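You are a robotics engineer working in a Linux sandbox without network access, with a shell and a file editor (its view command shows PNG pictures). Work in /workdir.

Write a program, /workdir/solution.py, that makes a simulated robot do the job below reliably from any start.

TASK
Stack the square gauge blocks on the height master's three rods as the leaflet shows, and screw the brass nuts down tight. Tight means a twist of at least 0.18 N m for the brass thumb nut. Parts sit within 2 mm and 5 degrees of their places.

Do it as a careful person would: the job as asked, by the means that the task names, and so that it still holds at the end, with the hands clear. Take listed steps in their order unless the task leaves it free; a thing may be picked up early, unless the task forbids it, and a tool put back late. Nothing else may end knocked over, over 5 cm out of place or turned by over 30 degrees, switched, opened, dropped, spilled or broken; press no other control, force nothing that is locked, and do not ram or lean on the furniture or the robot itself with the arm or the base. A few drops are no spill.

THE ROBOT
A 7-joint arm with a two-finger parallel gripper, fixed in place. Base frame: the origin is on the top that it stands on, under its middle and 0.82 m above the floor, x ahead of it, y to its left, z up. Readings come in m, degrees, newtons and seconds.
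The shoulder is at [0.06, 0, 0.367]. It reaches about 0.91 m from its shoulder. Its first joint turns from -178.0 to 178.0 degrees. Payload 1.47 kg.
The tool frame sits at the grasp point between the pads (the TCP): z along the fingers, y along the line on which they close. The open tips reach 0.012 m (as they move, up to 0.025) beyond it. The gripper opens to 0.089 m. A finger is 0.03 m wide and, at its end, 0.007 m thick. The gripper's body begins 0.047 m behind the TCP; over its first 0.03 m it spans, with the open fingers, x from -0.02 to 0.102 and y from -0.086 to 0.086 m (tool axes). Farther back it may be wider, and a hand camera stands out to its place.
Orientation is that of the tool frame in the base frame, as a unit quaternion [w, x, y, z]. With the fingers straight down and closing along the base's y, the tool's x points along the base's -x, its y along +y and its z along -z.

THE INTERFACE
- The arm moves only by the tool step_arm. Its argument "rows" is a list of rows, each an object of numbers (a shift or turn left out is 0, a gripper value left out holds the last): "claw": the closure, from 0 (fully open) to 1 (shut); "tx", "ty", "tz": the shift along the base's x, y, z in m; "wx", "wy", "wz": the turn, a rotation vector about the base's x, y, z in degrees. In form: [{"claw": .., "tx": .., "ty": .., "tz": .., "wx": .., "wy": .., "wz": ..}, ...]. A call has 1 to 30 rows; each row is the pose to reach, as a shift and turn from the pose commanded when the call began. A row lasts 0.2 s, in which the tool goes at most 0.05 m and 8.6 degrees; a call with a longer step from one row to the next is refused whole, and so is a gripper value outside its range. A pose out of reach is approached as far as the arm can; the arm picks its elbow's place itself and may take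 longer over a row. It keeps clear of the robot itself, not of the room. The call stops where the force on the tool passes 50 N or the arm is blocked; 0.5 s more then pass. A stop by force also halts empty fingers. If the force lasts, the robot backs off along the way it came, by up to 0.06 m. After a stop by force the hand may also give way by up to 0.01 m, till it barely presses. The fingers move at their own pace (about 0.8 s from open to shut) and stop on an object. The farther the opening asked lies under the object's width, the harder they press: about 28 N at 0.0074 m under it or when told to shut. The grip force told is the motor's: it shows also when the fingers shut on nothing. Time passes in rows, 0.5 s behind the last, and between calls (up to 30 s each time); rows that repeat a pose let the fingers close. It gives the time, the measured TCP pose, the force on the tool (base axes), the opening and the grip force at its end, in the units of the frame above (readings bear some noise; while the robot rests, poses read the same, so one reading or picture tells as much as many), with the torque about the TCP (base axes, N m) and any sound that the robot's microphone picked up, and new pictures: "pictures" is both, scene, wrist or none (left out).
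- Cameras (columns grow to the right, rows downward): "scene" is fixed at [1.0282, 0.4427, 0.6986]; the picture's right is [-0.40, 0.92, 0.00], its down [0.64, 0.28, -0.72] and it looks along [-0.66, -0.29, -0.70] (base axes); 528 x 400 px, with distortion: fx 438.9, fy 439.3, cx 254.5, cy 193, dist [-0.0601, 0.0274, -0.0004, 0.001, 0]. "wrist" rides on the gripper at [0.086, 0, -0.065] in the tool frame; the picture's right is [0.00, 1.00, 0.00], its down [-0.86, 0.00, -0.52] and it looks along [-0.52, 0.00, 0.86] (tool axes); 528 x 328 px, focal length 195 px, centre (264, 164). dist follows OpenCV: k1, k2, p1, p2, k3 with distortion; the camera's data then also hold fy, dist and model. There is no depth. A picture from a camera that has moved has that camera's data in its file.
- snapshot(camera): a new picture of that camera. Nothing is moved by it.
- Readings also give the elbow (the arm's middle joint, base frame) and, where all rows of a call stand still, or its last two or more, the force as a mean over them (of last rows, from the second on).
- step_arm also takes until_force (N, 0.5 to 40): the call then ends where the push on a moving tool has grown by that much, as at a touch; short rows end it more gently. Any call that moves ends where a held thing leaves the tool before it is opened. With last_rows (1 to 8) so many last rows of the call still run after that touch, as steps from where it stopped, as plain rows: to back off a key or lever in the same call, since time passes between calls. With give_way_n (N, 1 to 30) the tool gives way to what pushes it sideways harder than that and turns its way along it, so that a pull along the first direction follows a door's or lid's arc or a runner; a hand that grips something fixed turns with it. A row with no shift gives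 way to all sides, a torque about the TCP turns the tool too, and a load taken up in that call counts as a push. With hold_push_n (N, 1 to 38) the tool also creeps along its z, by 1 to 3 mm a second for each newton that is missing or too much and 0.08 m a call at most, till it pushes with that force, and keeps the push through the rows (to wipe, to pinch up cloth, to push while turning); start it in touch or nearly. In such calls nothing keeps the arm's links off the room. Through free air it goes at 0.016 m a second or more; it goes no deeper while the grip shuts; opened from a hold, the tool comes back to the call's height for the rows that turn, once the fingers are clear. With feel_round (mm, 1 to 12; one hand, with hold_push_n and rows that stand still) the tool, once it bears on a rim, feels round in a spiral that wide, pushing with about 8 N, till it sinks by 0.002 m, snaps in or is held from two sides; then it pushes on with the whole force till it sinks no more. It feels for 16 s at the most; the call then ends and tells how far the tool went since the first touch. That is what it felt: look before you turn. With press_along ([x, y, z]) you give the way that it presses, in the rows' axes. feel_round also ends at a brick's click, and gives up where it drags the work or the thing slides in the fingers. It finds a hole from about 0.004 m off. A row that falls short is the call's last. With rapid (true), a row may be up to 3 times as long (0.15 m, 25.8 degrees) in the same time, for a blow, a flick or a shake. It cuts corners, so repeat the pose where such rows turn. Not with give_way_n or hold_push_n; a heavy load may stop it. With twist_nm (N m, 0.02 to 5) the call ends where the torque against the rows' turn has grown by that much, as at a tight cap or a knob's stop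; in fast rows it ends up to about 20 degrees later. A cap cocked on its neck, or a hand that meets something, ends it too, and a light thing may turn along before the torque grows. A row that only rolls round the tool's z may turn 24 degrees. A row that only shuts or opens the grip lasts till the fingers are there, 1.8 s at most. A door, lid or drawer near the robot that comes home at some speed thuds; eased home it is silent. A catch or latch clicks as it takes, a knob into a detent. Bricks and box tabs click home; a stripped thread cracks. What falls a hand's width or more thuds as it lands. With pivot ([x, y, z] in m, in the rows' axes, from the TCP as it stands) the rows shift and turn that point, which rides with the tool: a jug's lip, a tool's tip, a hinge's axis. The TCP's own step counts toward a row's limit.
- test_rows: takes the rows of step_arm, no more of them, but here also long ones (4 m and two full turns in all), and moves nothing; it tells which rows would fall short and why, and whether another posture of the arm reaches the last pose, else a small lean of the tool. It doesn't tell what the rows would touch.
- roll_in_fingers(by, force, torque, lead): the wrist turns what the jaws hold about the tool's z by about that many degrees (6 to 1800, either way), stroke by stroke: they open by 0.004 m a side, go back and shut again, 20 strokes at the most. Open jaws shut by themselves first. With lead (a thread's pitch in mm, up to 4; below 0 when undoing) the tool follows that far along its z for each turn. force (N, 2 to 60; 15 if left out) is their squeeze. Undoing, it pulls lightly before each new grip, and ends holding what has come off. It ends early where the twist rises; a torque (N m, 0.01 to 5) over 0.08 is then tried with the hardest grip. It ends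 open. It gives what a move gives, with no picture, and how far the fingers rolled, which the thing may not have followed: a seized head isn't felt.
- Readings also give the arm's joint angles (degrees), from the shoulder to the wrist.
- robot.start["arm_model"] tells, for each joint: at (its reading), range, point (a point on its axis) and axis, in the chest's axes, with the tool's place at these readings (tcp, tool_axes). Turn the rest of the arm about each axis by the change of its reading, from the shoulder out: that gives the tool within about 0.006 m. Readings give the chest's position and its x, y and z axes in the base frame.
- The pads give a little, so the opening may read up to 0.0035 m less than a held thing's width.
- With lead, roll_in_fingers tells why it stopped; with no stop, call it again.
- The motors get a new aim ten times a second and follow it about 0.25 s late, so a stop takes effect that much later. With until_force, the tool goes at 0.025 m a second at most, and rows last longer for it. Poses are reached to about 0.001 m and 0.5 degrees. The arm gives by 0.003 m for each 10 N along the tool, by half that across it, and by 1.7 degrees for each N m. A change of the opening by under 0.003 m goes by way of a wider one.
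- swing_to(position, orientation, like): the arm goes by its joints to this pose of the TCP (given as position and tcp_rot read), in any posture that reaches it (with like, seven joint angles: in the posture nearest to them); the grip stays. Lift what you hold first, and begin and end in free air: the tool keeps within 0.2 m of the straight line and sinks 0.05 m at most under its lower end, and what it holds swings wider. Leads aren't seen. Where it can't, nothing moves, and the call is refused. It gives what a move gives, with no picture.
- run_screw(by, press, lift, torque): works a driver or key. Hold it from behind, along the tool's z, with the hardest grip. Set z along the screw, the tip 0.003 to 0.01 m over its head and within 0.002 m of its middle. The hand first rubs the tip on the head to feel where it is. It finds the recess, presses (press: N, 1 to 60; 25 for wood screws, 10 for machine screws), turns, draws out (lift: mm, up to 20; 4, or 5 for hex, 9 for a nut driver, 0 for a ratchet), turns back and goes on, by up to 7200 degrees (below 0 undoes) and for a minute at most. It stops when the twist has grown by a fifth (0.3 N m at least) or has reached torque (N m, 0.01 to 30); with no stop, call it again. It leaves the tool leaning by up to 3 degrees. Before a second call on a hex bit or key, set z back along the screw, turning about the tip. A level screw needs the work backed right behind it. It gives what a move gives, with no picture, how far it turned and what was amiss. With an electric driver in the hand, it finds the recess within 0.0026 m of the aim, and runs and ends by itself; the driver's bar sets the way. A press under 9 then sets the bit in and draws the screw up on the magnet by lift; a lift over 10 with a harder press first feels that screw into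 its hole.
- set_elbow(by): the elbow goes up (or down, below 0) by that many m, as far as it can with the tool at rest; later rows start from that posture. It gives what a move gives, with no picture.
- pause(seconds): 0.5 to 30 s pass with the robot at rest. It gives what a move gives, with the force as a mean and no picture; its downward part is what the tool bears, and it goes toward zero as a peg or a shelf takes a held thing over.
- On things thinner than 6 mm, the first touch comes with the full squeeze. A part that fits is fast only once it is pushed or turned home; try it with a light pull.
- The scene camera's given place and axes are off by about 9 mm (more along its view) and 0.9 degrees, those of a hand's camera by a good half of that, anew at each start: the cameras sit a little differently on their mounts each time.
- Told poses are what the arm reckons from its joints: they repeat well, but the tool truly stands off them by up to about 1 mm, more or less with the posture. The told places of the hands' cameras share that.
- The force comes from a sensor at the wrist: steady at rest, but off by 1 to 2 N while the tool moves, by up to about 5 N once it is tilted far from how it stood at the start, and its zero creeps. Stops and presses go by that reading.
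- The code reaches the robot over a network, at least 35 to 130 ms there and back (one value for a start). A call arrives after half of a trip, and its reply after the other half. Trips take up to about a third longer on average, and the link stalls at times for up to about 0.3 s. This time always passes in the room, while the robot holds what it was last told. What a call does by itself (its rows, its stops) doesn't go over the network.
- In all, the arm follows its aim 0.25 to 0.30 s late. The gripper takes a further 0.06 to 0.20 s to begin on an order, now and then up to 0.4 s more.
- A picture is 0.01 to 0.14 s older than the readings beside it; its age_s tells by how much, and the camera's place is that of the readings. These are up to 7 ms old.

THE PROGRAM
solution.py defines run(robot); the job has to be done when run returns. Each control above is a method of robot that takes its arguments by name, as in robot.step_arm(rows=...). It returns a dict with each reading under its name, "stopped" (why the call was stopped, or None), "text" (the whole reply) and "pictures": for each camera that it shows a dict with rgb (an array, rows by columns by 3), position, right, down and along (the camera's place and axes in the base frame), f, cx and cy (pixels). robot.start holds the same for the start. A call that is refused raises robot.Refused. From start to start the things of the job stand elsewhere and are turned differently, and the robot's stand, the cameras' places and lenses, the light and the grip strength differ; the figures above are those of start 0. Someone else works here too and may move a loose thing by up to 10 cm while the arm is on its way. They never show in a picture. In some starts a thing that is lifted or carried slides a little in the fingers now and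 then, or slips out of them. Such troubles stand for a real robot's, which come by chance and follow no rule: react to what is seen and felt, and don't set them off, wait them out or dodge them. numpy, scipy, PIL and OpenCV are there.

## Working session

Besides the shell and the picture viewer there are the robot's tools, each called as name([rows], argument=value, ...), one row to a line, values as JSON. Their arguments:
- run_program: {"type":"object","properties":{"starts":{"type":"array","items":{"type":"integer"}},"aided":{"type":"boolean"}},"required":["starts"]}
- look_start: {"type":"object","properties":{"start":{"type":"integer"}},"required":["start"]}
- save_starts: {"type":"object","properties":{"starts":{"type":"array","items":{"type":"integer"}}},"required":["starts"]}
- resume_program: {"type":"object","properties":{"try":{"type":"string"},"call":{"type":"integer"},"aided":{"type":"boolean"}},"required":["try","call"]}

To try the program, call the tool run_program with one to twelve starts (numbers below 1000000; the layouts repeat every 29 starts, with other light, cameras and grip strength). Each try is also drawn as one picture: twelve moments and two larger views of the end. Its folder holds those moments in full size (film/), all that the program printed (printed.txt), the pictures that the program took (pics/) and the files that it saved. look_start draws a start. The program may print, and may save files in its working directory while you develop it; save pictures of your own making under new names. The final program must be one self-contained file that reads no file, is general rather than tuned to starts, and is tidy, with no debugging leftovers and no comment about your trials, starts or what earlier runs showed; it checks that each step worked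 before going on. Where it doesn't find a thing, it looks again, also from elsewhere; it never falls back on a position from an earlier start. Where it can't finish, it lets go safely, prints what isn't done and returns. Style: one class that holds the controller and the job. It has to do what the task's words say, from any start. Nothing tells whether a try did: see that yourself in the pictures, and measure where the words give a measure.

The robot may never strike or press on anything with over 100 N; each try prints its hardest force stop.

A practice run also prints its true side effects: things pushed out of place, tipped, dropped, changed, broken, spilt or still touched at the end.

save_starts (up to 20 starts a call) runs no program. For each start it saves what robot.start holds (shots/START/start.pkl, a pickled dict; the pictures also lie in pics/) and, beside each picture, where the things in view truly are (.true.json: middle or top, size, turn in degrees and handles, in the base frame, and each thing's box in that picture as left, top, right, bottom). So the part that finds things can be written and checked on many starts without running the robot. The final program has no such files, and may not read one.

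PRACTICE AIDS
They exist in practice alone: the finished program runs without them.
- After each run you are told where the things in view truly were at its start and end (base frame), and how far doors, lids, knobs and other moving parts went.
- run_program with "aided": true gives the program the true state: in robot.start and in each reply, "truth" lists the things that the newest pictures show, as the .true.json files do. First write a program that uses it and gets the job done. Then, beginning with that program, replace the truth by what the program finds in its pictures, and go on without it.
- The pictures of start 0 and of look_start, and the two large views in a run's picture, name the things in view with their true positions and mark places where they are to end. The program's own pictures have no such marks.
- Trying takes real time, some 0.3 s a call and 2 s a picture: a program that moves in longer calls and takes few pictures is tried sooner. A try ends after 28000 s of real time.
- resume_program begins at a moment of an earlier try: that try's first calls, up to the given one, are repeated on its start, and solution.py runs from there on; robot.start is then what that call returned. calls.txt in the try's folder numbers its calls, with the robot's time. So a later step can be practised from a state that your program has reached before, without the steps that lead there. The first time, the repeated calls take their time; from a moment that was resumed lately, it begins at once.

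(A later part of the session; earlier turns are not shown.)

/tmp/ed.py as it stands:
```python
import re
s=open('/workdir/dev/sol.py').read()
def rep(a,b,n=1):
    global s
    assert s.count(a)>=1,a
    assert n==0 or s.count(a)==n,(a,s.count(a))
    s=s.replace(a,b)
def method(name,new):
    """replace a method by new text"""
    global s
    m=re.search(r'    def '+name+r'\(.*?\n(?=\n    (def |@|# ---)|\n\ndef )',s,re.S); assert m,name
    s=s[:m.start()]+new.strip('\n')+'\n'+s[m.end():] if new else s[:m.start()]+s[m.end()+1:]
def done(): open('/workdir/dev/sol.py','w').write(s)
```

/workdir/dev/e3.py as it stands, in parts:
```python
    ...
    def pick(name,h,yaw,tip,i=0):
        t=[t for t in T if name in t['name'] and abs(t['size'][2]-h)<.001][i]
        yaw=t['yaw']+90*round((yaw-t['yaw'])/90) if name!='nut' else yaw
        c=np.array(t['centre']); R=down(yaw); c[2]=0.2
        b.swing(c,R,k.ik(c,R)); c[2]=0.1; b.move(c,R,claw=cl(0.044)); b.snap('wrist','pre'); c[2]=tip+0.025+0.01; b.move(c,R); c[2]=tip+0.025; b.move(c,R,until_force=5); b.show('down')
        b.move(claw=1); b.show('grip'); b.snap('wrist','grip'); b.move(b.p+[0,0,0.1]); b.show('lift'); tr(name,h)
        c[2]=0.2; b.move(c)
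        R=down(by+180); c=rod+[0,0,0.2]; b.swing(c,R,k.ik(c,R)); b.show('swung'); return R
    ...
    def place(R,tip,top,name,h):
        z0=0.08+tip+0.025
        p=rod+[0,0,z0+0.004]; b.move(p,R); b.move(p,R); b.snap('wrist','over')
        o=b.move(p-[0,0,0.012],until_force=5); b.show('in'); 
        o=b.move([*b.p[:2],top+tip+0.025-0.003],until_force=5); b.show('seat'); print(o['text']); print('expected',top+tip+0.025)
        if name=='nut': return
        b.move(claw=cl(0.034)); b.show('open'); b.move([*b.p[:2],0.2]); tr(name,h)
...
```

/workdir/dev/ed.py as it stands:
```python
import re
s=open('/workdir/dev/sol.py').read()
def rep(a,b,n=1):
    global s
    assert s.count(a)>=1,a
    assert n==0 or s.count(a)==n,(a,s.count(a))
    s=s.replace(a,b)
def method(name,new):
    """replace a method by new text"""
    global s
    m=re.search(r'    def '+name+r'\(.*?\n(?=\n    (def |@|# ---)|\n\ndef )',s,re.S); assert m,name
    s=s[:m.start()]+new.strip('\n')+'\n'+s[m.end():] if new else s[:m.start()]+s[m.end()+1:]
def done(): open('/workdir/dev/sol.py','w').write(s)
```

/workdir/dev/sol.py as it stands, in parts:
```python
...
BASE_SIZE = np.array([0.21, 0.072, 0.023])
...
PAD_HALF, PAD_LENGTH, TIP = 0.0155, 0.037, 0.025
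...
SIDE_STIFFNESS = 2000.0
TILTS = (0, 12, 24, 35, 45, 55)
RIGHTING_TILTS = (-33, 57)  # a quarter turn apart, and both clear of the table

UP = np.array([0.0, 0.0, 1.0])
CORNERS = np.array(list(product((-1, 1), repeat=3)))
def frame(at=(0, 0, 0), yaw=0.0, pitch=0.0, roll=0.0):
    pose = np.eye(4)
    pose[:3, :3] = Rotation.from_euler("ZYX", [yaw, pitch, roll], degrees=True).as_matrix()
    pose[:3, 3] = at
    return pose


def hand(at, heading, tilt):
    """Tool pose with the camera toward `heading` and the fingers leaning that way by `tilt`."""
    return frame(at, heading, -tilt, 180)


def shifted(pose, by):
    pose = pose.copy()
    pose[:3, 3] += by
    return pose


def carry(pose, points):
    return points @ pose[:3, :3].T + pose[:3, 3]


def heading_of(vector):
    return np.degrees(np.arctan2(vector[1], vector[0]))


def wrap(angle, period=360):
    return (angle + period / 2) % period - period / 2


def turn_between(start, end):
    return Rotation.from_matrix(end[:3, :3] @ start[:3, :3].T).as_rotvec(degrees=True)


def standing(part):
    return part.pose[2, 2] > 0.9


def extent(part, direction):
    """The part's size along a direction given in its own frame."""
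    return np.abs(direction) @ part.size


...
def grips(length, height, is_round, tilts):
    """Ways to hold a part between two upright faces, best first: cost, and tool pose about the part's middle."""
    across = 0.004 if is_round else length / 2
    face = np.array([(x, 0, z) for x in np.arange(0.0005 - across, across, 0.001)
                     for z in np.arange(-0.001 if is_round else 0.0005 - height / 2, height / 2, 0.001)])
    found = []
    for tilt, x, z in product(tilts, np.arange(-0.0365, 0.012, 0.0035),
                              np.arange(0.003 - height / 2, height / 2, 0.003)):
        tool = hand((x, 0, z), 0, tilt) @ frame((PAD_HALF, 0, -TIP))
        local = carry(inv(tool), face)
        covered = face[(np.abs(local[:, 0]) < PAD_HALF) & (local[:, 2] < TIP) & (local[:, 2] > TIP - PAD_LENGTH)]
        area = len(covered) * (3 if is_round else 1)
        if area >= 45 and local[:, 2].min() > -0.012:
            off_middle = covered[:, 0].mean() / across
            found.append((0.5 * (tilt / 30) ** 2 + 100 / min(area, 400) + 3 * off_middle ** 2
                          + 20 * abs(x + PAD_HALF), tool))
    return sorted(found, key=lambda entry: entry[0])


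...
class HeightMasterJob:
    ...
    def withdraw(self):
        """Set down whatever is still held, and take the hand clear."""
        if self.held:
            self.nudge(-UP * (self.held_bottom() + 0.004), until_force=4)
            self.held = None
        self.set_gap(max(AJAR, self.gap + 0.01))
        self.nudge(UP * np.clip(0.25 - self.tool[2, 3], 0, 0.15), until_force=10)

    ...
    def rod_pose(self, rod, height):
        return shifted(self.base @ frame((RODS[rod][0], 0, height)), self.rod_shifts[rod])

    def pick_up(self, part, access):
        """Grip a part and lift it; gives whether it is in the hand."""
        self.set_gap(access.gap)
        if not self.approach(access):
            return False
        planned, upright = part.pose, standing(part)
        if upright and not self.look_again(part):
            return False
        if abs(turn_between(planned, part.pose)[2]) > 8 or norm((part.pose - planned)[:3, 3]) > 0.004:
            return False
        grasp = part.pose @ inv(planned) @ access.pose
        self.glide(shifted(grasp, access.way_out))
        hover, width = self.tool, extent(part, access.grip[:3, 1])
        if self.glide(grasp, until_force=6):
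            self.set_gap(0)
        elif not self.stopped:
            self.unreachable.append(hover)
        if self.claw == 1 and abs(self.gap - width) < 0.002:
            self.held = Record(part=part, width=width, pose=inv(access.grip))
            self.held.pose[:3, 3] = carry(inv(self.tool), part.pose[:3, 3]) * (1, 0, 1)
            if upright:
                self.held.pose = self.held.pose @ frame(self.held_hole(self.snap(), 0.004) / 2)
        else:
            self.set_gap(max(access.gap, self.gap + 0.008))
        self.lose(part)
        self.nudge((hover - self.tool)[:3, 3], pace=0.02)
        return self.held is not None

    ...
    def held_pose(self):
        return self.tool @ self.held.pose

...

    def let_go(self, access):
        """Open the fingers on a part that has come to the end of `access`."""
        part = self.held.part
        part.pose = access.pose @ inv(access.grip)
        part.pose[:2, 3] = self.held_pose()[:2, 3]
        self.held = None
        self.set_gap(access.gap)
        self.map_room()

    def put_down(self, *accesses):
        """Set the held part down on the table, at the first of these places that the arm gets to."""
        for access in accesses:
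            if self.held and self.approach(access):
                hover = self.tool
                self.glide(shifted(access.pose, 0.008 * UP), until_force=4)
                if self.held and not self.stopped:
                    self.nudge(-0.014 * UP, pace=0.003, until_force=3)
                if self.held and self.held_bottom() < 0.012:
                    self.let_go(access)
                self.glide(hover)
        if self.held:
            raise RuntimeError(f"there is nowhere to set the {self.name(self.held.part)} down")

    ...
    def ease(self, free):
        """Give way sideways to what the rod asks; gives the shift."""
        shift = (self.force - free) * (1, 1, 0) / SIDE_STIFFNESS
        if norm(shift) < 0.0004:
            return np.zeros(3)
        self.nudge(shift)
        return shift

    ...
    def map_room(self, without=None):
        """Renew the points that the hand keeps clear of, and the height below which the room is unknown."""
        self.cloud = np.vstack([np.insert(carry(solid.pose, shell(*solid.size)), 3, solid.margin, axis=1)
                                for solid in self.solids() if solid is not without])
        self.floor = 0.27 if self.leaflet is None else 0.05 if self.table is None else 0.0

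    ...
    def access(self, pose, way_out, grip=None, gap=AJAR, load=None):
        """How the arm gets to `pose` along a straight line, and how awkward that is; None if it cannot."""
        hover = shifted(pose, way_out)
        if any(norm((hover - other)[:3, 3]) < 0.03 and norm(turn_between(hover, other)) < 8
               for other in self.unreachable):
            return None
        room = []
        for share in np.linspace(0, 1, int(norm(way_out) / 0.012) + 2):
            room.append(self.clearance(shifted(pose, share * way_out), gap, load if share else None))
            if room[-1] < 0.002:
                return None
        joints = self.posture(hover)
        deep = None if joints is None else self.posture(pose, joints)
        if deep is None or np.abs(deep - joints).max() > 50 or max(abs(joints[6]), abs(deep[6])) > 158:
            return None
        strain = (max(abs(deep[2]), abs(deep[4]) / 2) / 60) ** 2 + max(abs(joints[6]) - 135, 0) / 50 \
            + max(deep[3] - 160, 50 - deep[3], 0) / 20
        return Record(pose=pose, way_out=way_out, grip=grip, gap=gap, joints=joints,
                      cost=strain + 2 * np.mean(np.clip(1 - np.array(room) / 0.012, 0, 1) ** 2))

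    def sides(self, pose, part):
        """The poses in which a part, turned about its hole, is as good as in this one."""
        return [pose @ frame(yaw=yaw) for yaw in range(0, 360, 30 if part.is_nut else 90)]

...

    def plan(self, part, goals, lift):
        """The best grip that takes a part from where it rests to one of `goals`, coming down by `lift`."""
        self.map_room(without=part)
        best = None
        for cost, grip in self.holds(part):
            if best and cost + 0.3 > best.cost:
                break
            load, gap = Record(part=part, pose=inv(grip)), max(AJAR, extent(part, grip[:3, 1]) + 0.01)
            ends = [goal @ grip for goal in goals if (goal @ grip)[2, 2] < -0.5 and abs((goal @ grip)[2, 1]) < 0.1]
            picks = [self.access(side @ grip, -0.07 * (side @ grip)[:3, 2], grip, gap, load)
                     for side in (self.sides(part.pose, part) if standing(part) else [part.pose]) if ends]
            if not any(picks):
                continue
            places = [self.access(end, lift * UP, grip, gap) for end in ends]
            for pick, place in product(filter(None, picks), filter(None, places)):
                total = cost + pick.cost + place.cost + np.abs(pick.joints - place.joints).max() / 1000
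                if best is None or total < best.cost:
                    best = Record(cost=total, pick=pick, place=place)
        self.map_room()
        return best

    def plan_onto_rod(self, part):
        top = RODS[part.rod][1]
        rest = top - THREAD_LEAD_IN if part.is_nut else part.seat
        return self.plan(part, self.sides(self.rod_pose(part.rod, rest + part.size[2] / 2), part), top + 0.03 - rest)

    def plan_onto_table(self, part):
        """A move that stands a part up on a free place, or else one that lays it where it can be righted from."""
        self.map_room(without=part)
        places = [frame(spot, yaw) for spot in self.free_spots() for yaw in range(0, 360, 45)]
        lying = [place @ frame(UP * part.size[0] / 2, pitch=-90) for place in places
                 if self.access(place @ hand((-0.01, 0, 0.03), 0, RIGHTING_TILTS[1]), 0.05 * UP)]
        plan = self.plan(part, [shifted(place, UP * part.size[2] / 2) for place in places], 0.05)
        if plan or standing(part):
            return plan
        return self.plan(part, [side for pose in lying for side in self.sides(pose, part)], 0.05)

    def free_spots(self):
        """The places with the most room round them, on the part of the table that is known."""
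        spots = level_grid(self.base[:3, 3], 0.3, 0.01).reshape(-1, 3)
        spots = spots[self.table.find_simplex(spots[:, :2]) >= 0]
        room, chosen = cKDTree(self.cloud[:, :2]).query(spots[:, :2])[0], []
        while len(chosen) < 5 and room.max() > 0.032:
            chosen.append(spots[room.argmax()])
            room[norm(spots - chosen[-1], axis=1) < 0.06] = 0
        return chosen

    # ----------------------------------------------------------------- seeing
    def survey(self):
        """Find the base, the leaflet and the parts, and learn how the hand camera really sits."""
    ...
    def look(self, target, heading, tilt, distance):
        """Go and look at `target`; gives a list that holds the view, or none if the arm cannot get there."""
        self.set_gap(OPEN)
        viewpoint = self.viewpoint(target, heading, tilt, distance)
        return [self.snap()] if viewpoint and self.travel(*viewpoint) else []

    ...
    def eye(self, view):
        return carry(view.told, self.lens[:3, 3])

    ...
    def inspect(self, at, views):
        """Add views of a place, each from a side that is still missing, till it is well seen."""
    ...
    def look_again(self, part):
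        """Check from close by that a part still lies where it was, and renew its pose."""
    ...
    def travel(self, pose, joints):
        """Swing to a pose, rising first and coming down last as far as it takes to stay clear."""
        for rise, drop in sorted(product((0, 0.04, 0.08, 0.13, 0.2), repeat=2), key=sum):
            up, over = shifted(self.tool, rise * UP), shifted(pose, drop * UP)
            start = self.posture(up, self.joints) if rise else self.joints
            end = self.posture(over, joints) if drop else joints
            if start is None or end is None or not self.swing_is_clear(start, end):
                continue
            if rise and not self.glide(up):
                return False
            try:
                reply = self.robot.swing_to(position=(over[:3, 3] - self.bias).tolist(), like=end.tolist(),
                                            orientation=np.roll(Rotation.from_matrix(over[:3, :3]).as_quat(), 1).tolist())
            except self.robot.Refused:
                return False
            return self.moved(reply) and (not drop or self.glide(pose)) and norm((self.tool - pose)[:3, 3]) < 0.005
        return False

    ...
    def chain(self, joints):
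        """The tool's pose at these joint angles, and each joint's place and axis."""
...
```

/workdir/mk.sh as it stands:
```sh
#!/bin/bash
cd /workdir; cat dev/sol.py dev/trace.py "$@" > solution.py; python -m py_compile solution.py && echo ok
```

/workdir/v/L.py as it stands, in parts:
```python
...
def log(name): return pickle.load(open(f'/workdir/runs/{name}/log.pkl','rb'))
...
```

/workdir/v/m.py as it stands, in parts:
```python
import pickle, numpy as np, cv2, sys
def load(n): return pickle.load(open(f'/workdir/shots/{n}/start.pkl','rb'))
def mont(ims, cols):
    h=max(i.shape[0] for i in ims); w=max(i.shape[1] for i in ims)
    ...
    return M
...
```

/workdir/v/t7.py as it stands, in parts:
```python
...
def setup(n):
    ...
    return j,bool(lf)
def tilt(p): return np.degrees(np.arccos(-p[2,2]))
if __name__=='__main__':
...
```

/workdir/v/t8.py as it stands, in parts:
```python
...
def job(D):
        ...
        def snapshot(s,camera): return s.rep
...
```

```bash
cd /workdir/v; cat > t17.py <<'E'
from t8 import *
def plain(j,q,goal,ease,n=6):
    q=np.array(q,float); t0=j.chain(q)[0]
    for s in list(np.arange(1,n+1)/n)+[1]:
        tool,points,axes=j.chain(q); g=shifted(t0,s*goal)
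        error=np.r_[(g-tool)[:3,3],0.3*np.radians(turn_between(tool,g))]
        J=np.c_[np.cross(axes,tool[:3,3]-points),0.3*axes].T
        q+=np.degrees(ease*(J.T@np.linalg.solve(J*ease@J.T+1e-6*np.eye(6),error)))
    return q
E=[]
for name in ['015_start1','015_start2','015_start4','015_start5','015_start10','015_start11','015_start8','015_start9','015_start7']:
    D=log(name); j,r=job(D); L=[e for e in D['log'] if e['call'] in('step_arm','swing_to') and 'reply' in e]
    for a,b in zip(L,L[1:]):
        d=np.array(b['reply']['position'])-a['reply']['position']
        if b['call']=='step_arm' and norm(d)>.04:
            q0,q1=np.array(a['reply']['joint angles']),np.array(b['reply']['joint angles'])
            e=[plain(j,q0,d,w)-q1 for w in (np.ones(7),np.array([1,1,.1,1,.4,1,1]),np.array([1,1,.01,1,1,1,1]))]
            E.append(e)
            if abs(q0[6])>150 and d[2]<0 and (name!='015_start4' or len(E)%4==0): print(name,q0,q1,e[0].round(1))
E=np.abs(E); print(np.percentile(E,95,axis=0).round(1)); print(E.max(0).round(1))
E
python t17.py
```

```text
015_start2 [ -61.2    9.7   13.4  137.8   12.2   81.3 -168.8] [ -59.8   23.4   12.2  137.4   10.3   68.1 -169. ] [-0.5 -0.1  0.4  0.1  0.2  0.  -0.3]
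015_start2 [-23.8  -3.7  -1.6 141.4  -0.1  42.3 154.8] [-23.6   2.1  -1.7 143.    0.2  34.9 154.6] [-0.1  0.1  0.2 -0.  -0.  -0.1  0.1]
015_start2 [-23.5   8.1  -1.9 144.2   0.7  27.6 154.1] [-24.8  21.7  -0.4 143.3   0.8  14.9 154. ] [ 0.8 -0.1 -0.8 -0.   1.1  0.1 -0.8]
015_start2 [ -56.7   -4.    -1.   168.1   19.5   25.3 -154.4] [ -63.    17.2   12.5  164.6   42.1    8.5 -170.8] [ 3.8 -0.1 -2.2 -0.3  6.3  0.  -5.3]
015_start2 [ -46.5   -3.1    0.2  167.1   18.9   26.  -154.1] [ -50.2   17.4   10.9  163.7   41.6    9.5 -171.2] [ 1.3  0.  -0.7  0.   1.  -0.4 -0.4]
015_start2 [  -4.3  -10.4  -21.5  173.9   -5.3   27.9 -170.1] [  72.2  -39.3 -122.6  165.1  -84.2   37.5 -117. ] [-79.9  54.6 120.3   5.5 127.4 -30.2 -86.4]
015_start4 [ 60.5  17.2 -10.  136.2 -12.3  74.9 168.8] [ 60.1  24.6  -9.4 135.  -11.7  69.6 169.4] [ 0.  -0.6 -0.2  0.5 -0.  -0.8  0. ]
015_start4 [ 64.3   5.2 -29.5 131.6   3.7  43.8 169.4] [ 62.9  10.9 -28.  133.    8.4  37.7 165.8] [ 0.5 -0.1 -0.4  0.1  0.1 -0.2  0.1]
015_start5 [109.5  12.8 -90.3 153.8   3.4  71.  163.6] [ 79.2  31.8 -53.9 151.9  22.7  58.5 151.1] [-2.  -1.2  1.6  0.  -1.8 -0.5  0.8]
015_start5 [ 78.9  31.8 -54.  151.8  23.   58.5 151.1] [ 71.   39.2 -40.6 156.8  34.4  46.9 144.1] [ 0.4 -0.3 -0.   0.5  0.4 -0.7  0. ]
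015_start5 [ 46.7  19.2 -27.2 152.8   1.8  54.6 168.2] [ 43.7  28.7 -22.6 158.7   7.7  39.8 164. ] [-0.1 -0.1  0.1  0.1 -0.2 -0.1  0.1]
015_start5 [ 48.3  19.5 -27.4 152.7   0.9  54.3 167.7] [ 45.2  28.9 -22.7 158.8   6.4  39.4 164. ] [ 0.1 -0.   0.   0.   0.1 -0.1 -0.1]
015_start5 [ 48.3  10.6   1.2 156.9 -80.2  46.  162.2] [ 48.4  22.8   0.7 152.2 -88.1  45.2 172.8] [ 0.3 -0.  -0.3  0.1  0.1 -0.1 -0.1]
015_start5 [ 28.9 -12.6   0.3 143.    0.2  49.5 156.8] [ 28.3  -1.6   1.  147.3  -0.5  34.6 157.5] [ 0.6 -0.2 -0.7  0.5  0.7 -0.6 -0.8]
015_start5 [ 28.1   4.9   1.  148.9   0.   26.  156.6] [ 28.8  19.2   0.3 147.9  -0.2  12.7 156.8] [-0.5 -0.   0.4 -0.  -0.4  0.1  0.2]
015_start5 [  30.8  -11.3   -2.2  165.2   14.3   48.2 -163.1] [  31.9   -0.7   -2.1  165.1   18.8   38.3 -167.3] [ 0.1 -0.2  0.   0.2 -0.  -0.2 -0.1]
015_start5 [  32.    -0.8   -2.   165.3   19.6   38.  -168.1] [  23.3   16.6   12.6  166.    31.1   20.3 -174.9] [ 9.2 -0.1 -7.1 -0.4  7.4  1.1 -6.1]
015_start10 [ 67.6  -4.6  -0.2 134.8   0.   49.7 155.3] [ 66.7   5.    0.5 139.    0.1  36.  155. ] [ 0.8 -0.1 -0.8  0.3 -0.  -0.3  0.1]
015_start10 [ 66.3  11.    0.8 140.1  -0.2  29.  155.1] [ 66.7  23.5   0.3 139.2  -0.5  17.4 155.4] [-0.3  0.   0.2  0.1 -0.1 -0.1 -0.1]
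015_start8 [ -94.2   21.     4.7  129.5   14.8   77.4 -168.6] [ -93.3   28.2    4.5  127.8   14.5   72.7 -169.1] [-0.6 -0.6  0.2  0.7  0.5 -0.8 -0.5]
015_start8 [-60.1  14.9  -2.7 117.7   0.6  47.4 158.1] [-60.1  19.2  -2.9 119.3   2.1  41.6 156.8] [-0.1 -0.   0.3  0.1 -1.2 -0.2  1.2]
015_start8 [-59.4  24.   -3.4 120.2   2.3  36.  156.8] [-60.3  34.1  -2.3 119.2   2.8  26.9 156.4] [ 0.4 -0.  -0.3 -0.   0.4  0.  -0.2]
015_start8 [ -71.5   -5.1   -1.3  169.7   20.1   25.2 -151.8] [ -78.5   17.1   15.1  165.4   51.5    7.2 -175.5] [ 5.3 -0.2 -4.7 -0.4  1.1  1.4 -0.3]
015_start9 [  25.7    2.6    0.   159.7   27.2   38.4 -159.7] [  25.7   18.2    7.9  159.5   44.1   23.8 -171.1] [ 0.8 -0.  -0.7 -0.1  0.5  0.1 -0.4]
015_start9 [  40.8   -8.3    1.6  162.3   22.3   46.6 -155.8] [  41.8    1.8    2.   162.3   27.9   36.9 -161.6] [ 0.   0.2  0.1 -0.2 -0.4  0.2  0.6]
015_start9 [  41.9    1.6    2.1  162.    27.4   37.2 -161.4] [  41.6   18.1   10.4  161.4   45.4   22.  -173.4] [ 1.1 -0.  -0.9 -0.   0.3  0.1 -0.4]
015_start7 [-113.2   26.5   -1.8  120.2   17.8   81.3 -168.4] [-114.9   32.9    0.   118.9   18.1   76.9 -169.1] [ 1.8 -0.5 -1.5  0.4  0.3 -0.5 -0.7]
015_start7 [-64.5   3.9  -3.3 132.3   0.6  44.  161.1] [-63.8   8.8  -3.7 134.4   0.2  36.6 161.6] [-0.7  0.1  0.5 -0.3  0.9  0.6 -0.8]
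015_start7 [-63.5  14.5  -4.2 135.    2.5  30.7 159.5] [-63.3  26.3  -3.9 134.5   5.4  19.2 157.4] [-1.1 -0.   1.  -0.3 -1.   0.6  0.7]
015_start7 [ -61.9   22.5    3.7  116.    15.7   61.3 -150.2] [ -59.7   27.1    1.7  116.8   17.4   56.  -152.3] [-2.   0.2  2.2 -0.2 -1.1  0.   0.8]
015_start7 [ -59.8   27.1    1.7  116.8   17.8   56.2 -151.7] [ -58.7   32.9    3.5  121.5   20.6   45.2 -153. ] [ 0.1  0.2 -0.1 -0.5 -0.2  0.6 -0.3]
015_start7 [ -91.2   19.7    0.5  121.6   16.6   86.7 -166.3] [ -90.6   30.7    0.4  121.2   17.3   76.5 -169.1] [-0.3 -0.   0.3  0.2 -0.1 -0.2  0. ]
015_start7 [-113.3   18.4   36.7  122.9  -14.4   48.1 -169.8] [-110.2   23.9   33.3  123.5  -19.5   43.1 -166. ] [-0.8  0.   0.6  0.1  0.2 -0.2 -0.4]
015_start7 [ -78.4    2.5    1.2  146.3   34.4   73.9 -157.4] [ -77.4   18.2    1.4  144.6   38.7   62.8 -166. ] [-0.4 -0.5  0.8  0.4 -0.3 -0.8  0.7]
[[1.8 0.3 1.8 0.5 1.6 0.7 1.3]
 [4.5 0.4 4.1 0.5 3.2 0.8 2.3]
 [8.6 0.6 7.7 0.7 7.2 1.  5.4]]
[[ 79.9  54.6 120.3   5.5 127.4  30.2  86.4]
 [ 66.8  55.8 110.6   3.9 139.6  27.2  95.2]
 [ 62.9  57.2 101.9  17.1 146.8  24.3 100.3]]
```

```bash
cd /workdir/dev; cat > /tmp/p2.py <<'E'
from ed import *
rep('''        deep = None if joints is None else self.posture(pose, joints)
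        if deep is None or np.abs(deep - joints).max() > 50 or max(abs(joints[6]), abs(deep[6])) > 158:
''','''        deep = None if joints is None else self.follow(joints, pose)
        if deep is None or np.abs(deep - joints).max() > 50:
''')
rep('''start = self.posture(up, self.joints) if rise else self.joints
            end = self.posture(over, joints) if drop else joints''','''start = self.follow(self.joints, up) if rise else self.joints
            end = self.follow(joints, over) if drop else joints''')
method('posture','''
    def jacobian(self, joints, pose):
        """How the tool answers to the joints, and how far it is from `pose`."""
        tool, points, axes = self.chain(joints)
        error = np.r_[(pose - tool)[:3, 3], 0.3 * np.radians(turn_between(tool, pose))]
        return np.c_[np.cross(axes, tool[:3, 3] - points), 0.3 * axes].T, error

    def posture(self, pose):
        """Joint angles for a tool pose, with the elbow up and room left in every joint; None if there are none."""
        bearing = self.bearing(pose[:3, 3])
        low, high = self.arm.limits + np.outer((1, -1), (8, 8, 8, 8, 8, 8, 15))
        joints = np.clip([bearing, 20, 0, 110, 0, 50, wrap(bearing - heading_of(pose[:3, 1]) - 90)], low, high)
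        for _ in range(25):
            jacobian, error = self.jacobian(joints, pose)
            if norm(error) < 3e-4:
                return joints
            ease = np.array([1, 1, 0.1, 1, 0.4, 1, 1])
            for _ in range(2):
                step = ease * (jacobian.T @ np.linalg.solve(jacobian * ease @ jacobian.T + 1e-4 * np.eye(6), error))
                ease = ease * ~((joints <= low) & (step < 0) | (joints >= high) & (step > 0))
            step = np.degrees(step)
            joints = np.clip(joints + step * min(1, 20 / np.abs(step).max()), low, high)
        return None

    def follow(self, joints, pose):
        """The joint angles that a straight move to `pose` leads to; None if a joint comes to its end on the way."""
        for _ in range(15):
            jacobian, error = self.jacobian(joints, pose)
            if norm(error) < 3e-4:
                return joints
            step = np.degrees(jacobian.T @ np.linalg.solve(jacobian @ jacobian.T + 1e-5 * np.eye(6), error))
            joints = joints + step * min(1, 8 / np.abs(step).max())
            if (np.abs(joints - self.arm.limits.mean(0)) > np.ptp(self.arm.limits, axis=0) / 2 - 3).any():
                break
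        return None
''')
done()
E
PYTHONPATH=. python /tmp/p2.py; cd ../v; sed -i 's/np.arccos(-p\[2,2\])/np.arctan2(p[2,0],-p[2,2])*0+np.arcsin(p[2,0])/' t7.py; python t7.py 0 1 2 3 4 5 6 7 8 9 10 11 12 13 | cut -c1-170 & python t7.py 14 15 16 17 18 19 20 22 23 25 26 27 28 | cut -c1-170; wait
```

```text
14 - 35/3.1 12/0.8 24/0.9  0/0.6  0/0.4 12/1.2  0/0.8  0/0.6  0/0.5  0/0.7  0/0.7  0/0.7  16s 5s
15 L 35/3.0  0/0.8 24/1.0  0/0.7  0/0.4  0/0.5 24/3.5  0/0.6  0/0.5  0/0.8  0/0.7  0/1.2  21s 5s
16 L  0/0.5 12/0.8 24/1.0  0/0.6  0/0.8  0/0.5  0/1.1  0/0.6  0/0.5  0/0.7  0/0.7  0/0.8  8s 3s
17 L  0/0.7 12/0.8 24/1.0  0/0.9 35/2.8 24/2.1 12/2.4  0/0.6  0/0.5  0/1.0  0/0.7  0/0.9  28s 9s
18 L  0/0.5 12/0.8 24/0.9  0/0.6  0/0.7  0/0.5  0/0.9  0/0.6  0/0.5  0/0.7 35/3.1  0/0.7  10s 4s
19 L  0/0.5 12/0.8 24/1.1  0/0.9  0/0.5  0/0.5  0/0.9  0/0.6  0/0.5 12/1.5  0/0.7  0/0.7  18s 9s
20 L  0/0.5  0/0.4 24/1.4  0/0.6  0/0.5 24/1.9  0/1.0  0/0.6  0/0.6  0/0.7  0/0.7  0/0.7  22s 13s
22 L  0/0.6 12/0.8 24/1.0  0/0.7  0/0.4  0/0.7  0/0.8 12/0.9  0/0.5  0/0.7  0/0.7  0/0.7  12s 5s
23 -  0/0.5 12/0.8 24/0.9 12/0.9 12/1.0  0/0.5  0/0.8 12/0.9  0/0.5 12/0.9  0/0.7  0/0.7  12s 4s
25 - 35/3.1  0/0.8 24/1.0  0/0.7 24/2.1  0/0.6  0/1.0  0/0.7  0/0.5 24/2.3  0/0.8  0/0.7  28s 9s
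26 - 24/2.6  0/0.7 24/1.3  0/0.6  0/0.4  0/0.5  0/1.0  0/0.7  0/0.5 12/1.6  0/0.7  0/0.7  17s 7s
27 L  0/0.5 12/1.1 24/0.9 35/2.5 35/3.2  0/0.5  0/0.8  0/0.7  0/0.5  0/0.7  0/0.7 12/0.9  13s 4s
28 -  0/0.5 12/0.8 24/1.0  0/0.6  0/0.4  0/0.5  0/0.8 12/1.3  0/0.5  0/0.7  0/0.7 12/1.3  13s 5s
 0 -  0/0.6  0/0.8 24/1.0  0/0.6 24/2.2 12/1.5 12/2.2 12/1.0  0/0.5  0/0.7  0/0.7  0/0.7  29s 11s
 1 -  0/0.6  0/0.4 24/1.0  0/0.6  0/0.5  0/0.5  0/0.8  0/0.6  0/0.5  0/0.7  0/0.7 24/1.3  8s 4s
 2 L  0/0.8 12/0.8 24/1.0  0/0.6  0/0.5  0/0.5  0/0.8  0/0.7  0/0.5 12/1.7  0/0.7 24/2.5  21s 8s
 3 L  0/0.5 12/0.9 24/0.9  0/0.6  0/0.4  0/0.5  0/1.1  0/0.6 12/0.7 24/2.5 24/1.4  0/0.7  17s 6s
 4 L  0/0.5 12/0.8 24/0.9  0/0.6  0/0.4  0/0.5  0/0.8  0/0.6  0/0.5 24/2.5  0/0.7  0/0.7  14s 7s
 5 - 45/3.9  0/0.8 24/0.9  0/0.6  0/0.6  0/0.7  0/0.9  0/0.6  0/0.5 24/2.6  0/0.7  0/0.7  17s 4s
 6 -  0/0.5 12/0.8 24/1.2  0/0.6 12/1.2  0/0.5  0/0.9  0/0.6  0/0.5  0/0.8 12/0.9  0/0.7  18s 10s
 7 L  0/0.8 12/0.8 24/1.2  0/0.6  0/0.8  0/0.5 24/3.4  0/0.6  0/0.5  0/0.7  0/1.1  0/0.7  18s 9s
 8 L  0/0.5 12/0.8 24/0.9  0/0.6  0/0.4 12/0.6  0/0.8 12/0.9 12/0.6  0/0.7  0/0.7 24/2.2  11s 3s
 9 L  0/0.5  0/0.7 24/1.1  0/0.8 12/1.6  0/0.5 12/2.0  0/0.7  0/0.5 24/2.8  0/0.7  0/0.7  15s 6s
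10 L  0/0.5 12/0.8 24/0.9  0/0.6  0/0.4  0/0.5  0/0.8  0/0.6  0/0.5  0/0.7  0/0.7  0/0.7  8s 3s
11 L  0/0.6 12/0.8 24/0.9  0/0.6  0/0.4 12/1.0 24/3.6  0/0.6  0/0.6  0/0.9  0/0.7  0/0.7  12s 4s
12 L  0/0.5  0/0.8 24/1.1  0/0.6 12/1.4  0/0.5  0/0.9  0/0.6  0/0.5  0/1.1 12/0.9  0/0.7  18s 7s
13 L  0/0.7  0/0.4 24/1.1  0/0.6  0/0.5  0/0.6  0/0.9  0/0.6  0/0.7  0/0.7  0/0.7 12/0.9  12s 9s
```

```bash
cd /workdir/dev; cat > /tmp/p3.py <<'E'
from ed import *
rep('''TILTS = (0, 12, 24, 35, 45, 55)
RIGHTING_TILTS = (-33, 57)  # a quarter turn apart, and both clear of the table
''','''TILTS = (0, 12, 24, 35, 45, 57)  # of the fingers; at these the camera sees the hole of a held part
BACK_TILTS = (-33, -22, -11)  # the first is a quarter turn from the last of TILTS, and just clear of the table
''')
rep('''def extent(part''','''def lying(part):
    return abs(part.pose[2, 2]) < 0.5


def extent(part''')
method('holds','''
    def holds(self, part, tilts):
        """Ways to hold a part as it rests, best first: cost, and tool pose in the part's frame."""
        found, headings = [], [0, 90, 180, 270] if lying(part) else [0]
        for heading in heading_of(part.pose[:3, 2 if lying(part) else 0]) + np.array(headings):
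            level = inv(part.pose) @ frame(part.pose[:3, 3], heading)
            length, height = (round(extent(part, level[:3, axis]), 4) for axis in (0, 2))
            found += [(cost, level @ grip) for cost, grip in grips(length, height, part.is_nut and not lying(part), tilts)]
        return sorted(found, key=lambda entry: entry[0])
''')
rep('''    def plan(self, part, goals, lift):''','''    def plan(self, part, goals, lift, tilts=TILTS + BACK_TILTS):''')
rep('''self.holds(part):''','''self.holds(part, tilts):''')
rep('''(self.sides(part.pose, part) if standing(part) else [part.pose]) if ends]''','''([part.pose] if lying(part) else self.sides(part.pose, part)) if ends]''')
rep('''        return self.plan(part, self.sides(self.rod_pose(part.rod, rest + part.size[2] / 2), part), top + 0.03 - rest)''',
'''        goals = self.sides(self.rod_pose(part.rod, rest + part.size[2] / 2), part)
        return self.plan(part, goals, top + 0.03 - rest, TILTS)''')
rep('''        lying = [place @ frame(UP * part.size[0] / 2, pitch=-90) for place in places
                 if self.access(place @ hand((-0.01, 0, 0.03), 0, RIGHTING_TILTS[1]), 0.05 * UP)]''',
'''        laid = [place @ frame(UP * part.size[0] / 2, pitch=-90) for place in places
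                if self.access(place @ hand((-0.01, 0, 0.03), 0, TILTS[-1]), 0.05 * UP)]''')
rep('''for pose in lying for side''','''for pose in laid for side''')
rep('''            if upright:
''','''            if upright and self.tool[2, 0] > -0.1:
''')
rep('''        return chosen
''','''        return chosen
''')
done()
E
PYTHONPATH=. python /tmp/p3.py; cat > x1.py <<'E'

def PREPARE(j):
    rng=np.random.default_rng(int(abs(j.tool[0,3])*1e4))
    def move(part,plan):
        if plan is None: print('no plan',j.name(part)); return False
        print(j.name(part),'tilts',[round(np.degrees(np.arcsin(a.pose[2,0]))) for a in (plan.pick,plan.place)],round(plan.cost,1))
        if not j.pick_up(part,plan.pick): print('pick failed'); return False
        j.put_down(plan.place,plan.pick); return part.pose is not None
    def looks(part):
        at=np.r_[part.pose[:2,3]+rng.uniform(-.03,.03,2),.02]; V=[]; j.inspect(at,V)
        at=np.r_[part.pose[:2,3],.024]; b=j.bearing(at)
        for h in (-90,0,90): j.look(at,b+h,31,.15)
        T=j.robot.snapshot(camera='wrist')['truth']
        t=min([t for t in T if part.kind in t['name']],key=lambda t:norm(part.pose[:3,3]-t['centre']),default=None)
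        print('  ',t and ((t['centre']-part.pose[:3,3])*1000).round(1),t and t['tilt'])
    def lay(part):
        j.map_room(without=part); y=rng.uniform(0,45)
        G=[s for spot in j.free_spots() for yaw in range(0,360,45) for s in j.sides(frame(spot,yaw+y)@frame(UP*part.size[0]/2,pitch=-90),part)]
        return j.plan(part,G,.05)
    def go():
        j.survey()
        for part in [j.parts[i] for i in (1,4,8,2,5,0,3,7,9)]:
            try:
                if part.pose is None: continue
                if not move(part,lay(part)): continue
                looks(part)
                if part.is_nut:
                    j.map_room(without=part)
                    if not move(part,j.plan(part,[frame(s+UP*.007,y,0,180) for s in j.free_spots() for y in range(0,360,45)],.05)): continue
                    looks(part)
                for k in range(3):
                    if not move(part,j.plan_onto_table(part)) or standing(part): break
                if part.pose is not None:
                    j.look(part.pose[:3,3],j.bearing(part.pose[:3,3]),10,.2); print('  again',standing(part) and j.look_again(part))
            except RuntimeError as x: print(x); break
        j.withdraw()
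    j.run=go
E
cd ..; ./mk.sh dev/x1.py; cd v; cat > t18.py <<'E'
from t7 import *
rng=np.random.default_rng(0)
for n in map(int,sys.argv[1:]):
    j,lf=setup(n); j.table=Delaunay(np.vstack([carry(j.base,CORNERS*BASE_SIZE/2),*[p.pose[:3,3] for p in j.parts if p.pose is not None]])[:,:2])
    s=f'{n:2d} '; t0=time.process_time()
    for p in j.parts:
        if p.pose is not None:
            p.pose=frame((*p.pose[:2,3]+rng.uniform(-.012,.012,2),p.size[0]/2),rng.uniform(0,360),-90); j.map_room(); t1=time.process_time(); o=''
            for k in range(4):
                if standing(p) and j.plan_onto_rod(p): o+='R'; break
                pl=j.plan_onto_table(p)
                if not pl: o+='NONE'; break
                o+=f'{tilt(pl.pick.pose):.0f}>{tilt(pl.place.pose):.0f},'; p.pose=pl.place.pose@inv(pl.place.grip); j.map_room()
            s+=f'{o}({time.process_time()-t1:.0f}s) '
        p.pose=j.rod_pose(p.rod,p.seat+p.size[2]/2); j.map_room()
    print(s,flush=True)
E
timeout 500 python t18.py 2 3 & timeout 500 python t18.py 7 8; wait
```

```text
ok
 7 -33>57,R(2s) -33>57,R(3s) 0>-0,-33>57,R(10s) 0>0,-33>57,R(3s) 0>-0,-33>57,R(4s) 0>-0,-33>57,R(4s) -11>-11,-11>-11,-11>-11,-11>-11,(9s) -0>-0,-33>57,R(4s) -33>57,R(2s) 0>-0,-33>57,R(5s) -33>57,R(1s) 0>0,-33>57,R(3s) 
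 2 -0>0,-33>57,R(5s) -33>57,R(8s) 0>0,-33>57,R(7s) 57>-33,R(5s) -11>-11,-33>57,R(3s) -33>57,R(2s) 0>0,0>0,0>0,0>0,(7s) -0>-0,-33>57,R(3s) -33>57,R(3s) -33>57,R(2s) -33>57,R(3s) -33>57,R(2s) 
 3 -33>57,R(2s) 0>0,-33>57,R(7s) -33>57,R(6s) 0>0,-33>57,R(4s) -33>57,R(1s) -0>-0,-33>57,R(2s) -11>-11,-11>-11,-11>-11,-11>-11,(12s) 0>0,-33>57,R(3s) -33>57,R(1s) -33>57,R(1s) 24>-6,-33>57,R(13s) -0>0,-33>57,R(4s) 
 8 -33>57,R(2s) 0>0,-33>57,R(6s) -0>0,-33>57,R(8s) -0>-0,-33>57,R(3s) -33>57,R(4s) 12>12,-33>57,R(15s) 0>0,0>0,0>0,0>0,(8s) -33>57,R(2s) 12>12,-33>57,R(4s) -0>-0,-33>57,R(4s) -33>57,R(2s) -22>-22,-33>57,R(7s) 
```

```bash
cd /workdir/dev; cat > /tmp/p4.py <<'E'
from ed import *
rep('''        tool = hand((x, 0, z), 0, tilt) @ frame((PAD_HALF, 0, -TIP))
''','''        lean = -1 if tilt < 0 else 1
        tool = hand((lean * x, 0, z), 0, tilt) @ frame((lean * PAD_HALF, 0, -TIP))  # the tip's lower corner at x, z
''')
rep('''        plan = self.plan(part, [shifted(place, UP * part.size[2] / 2) for place in places], 0.05)
''','''        fall = 0 if standing(part) else max(0.018 - part.size[2], 0)  # the pads of a tilted hand overhang a thin part
        plan = self.plan(part, [shifted(place, UP * (part.size[2] / 2 + fall)) for place in places], 0.05)
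''')
rep('''    def let_go(self, access):
        """Open the fingers on a part that has come to the end of `access`."""
''','''    def let_go(self, access, level):
        """Open the fingers on a part that has come to the end of `access`, where it rests at this level."""
''')
rep('''        part.pose[:2, 3] = self.held_pose()[:2, 3]
''','''        part.pose[:3, 3] = *self.held_pose()[:2, 3], level + extent(part, part.pose[2, :3]) / 2
''')
rep('''0.012:
                    self.let_go(access)''','''0.012:
                    self.let_go(access, 0)''')
rep('''            self.let_go(access)''','''            self.let_go(access, rest)''')
done()
E
PYTHONPATH=. python /tmp/p4.py; cd ..; ./mk.sh dev/x1.py; cd v; timeout 500 python t18.py 2 3 & timeout 500 python t18.py 7 8; wait
```

```text
ok
 7 -33>57,R(2s) -33>57,R(4s) 0>-0,-33>57,R(15s) -33>57,R(2s) 0>-0,-33>57,R(5s) 0>-0,-33>57,R(6s) -33>57,R(1s) -0>-0,-33>57,R(4s) -33>57,R(1s) 0>-0,-33>57,R(4s) -33>57,R(1s) 0>0,-33>57,R(2s) 
 2 -0>0,-33>57,R(5s) -33>57,R(10s) 0>0,-33>57,R(9s) -33>57,R(5s) -11>-11,-33>57,R(4s) -33>57,R(2s) -33>57,R(2s) -0>-0,-33>57,R(3s) -33>57,R(3s) -33>57,R(2s) -33>57,R(2s) -33>57,R(2s) 
 3 -33>57,R(2s) -33>57,R(4s) -33>57,R(6s) 0>0,-33>57,R(4s) -33>57,R(2s) -0>-0,-33>57,R(3s) -33>57,R(1s) 0>0,-33>57,R(3s) -33>57,R(1s) -33>57,R(1s) 24>-6,-33>57,R(12s) -0>0,-33>57,R(3s) 
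 8 -33>57,R(2s) 0>0,-33>57,R(7s) -0>0,-33>57,R(10s) -0>-0,-33>57,R(3s) -33>57,R(6s) 12>12,-33>57,R(16s) 0>0,-33>57,R(3s) -33>57,R(2s) 12>12,-33>57,R(4s) -0>-0,-33>57,R(3s) -33>57,R(1s) -11>-11,-33>57,R(8s) 
```

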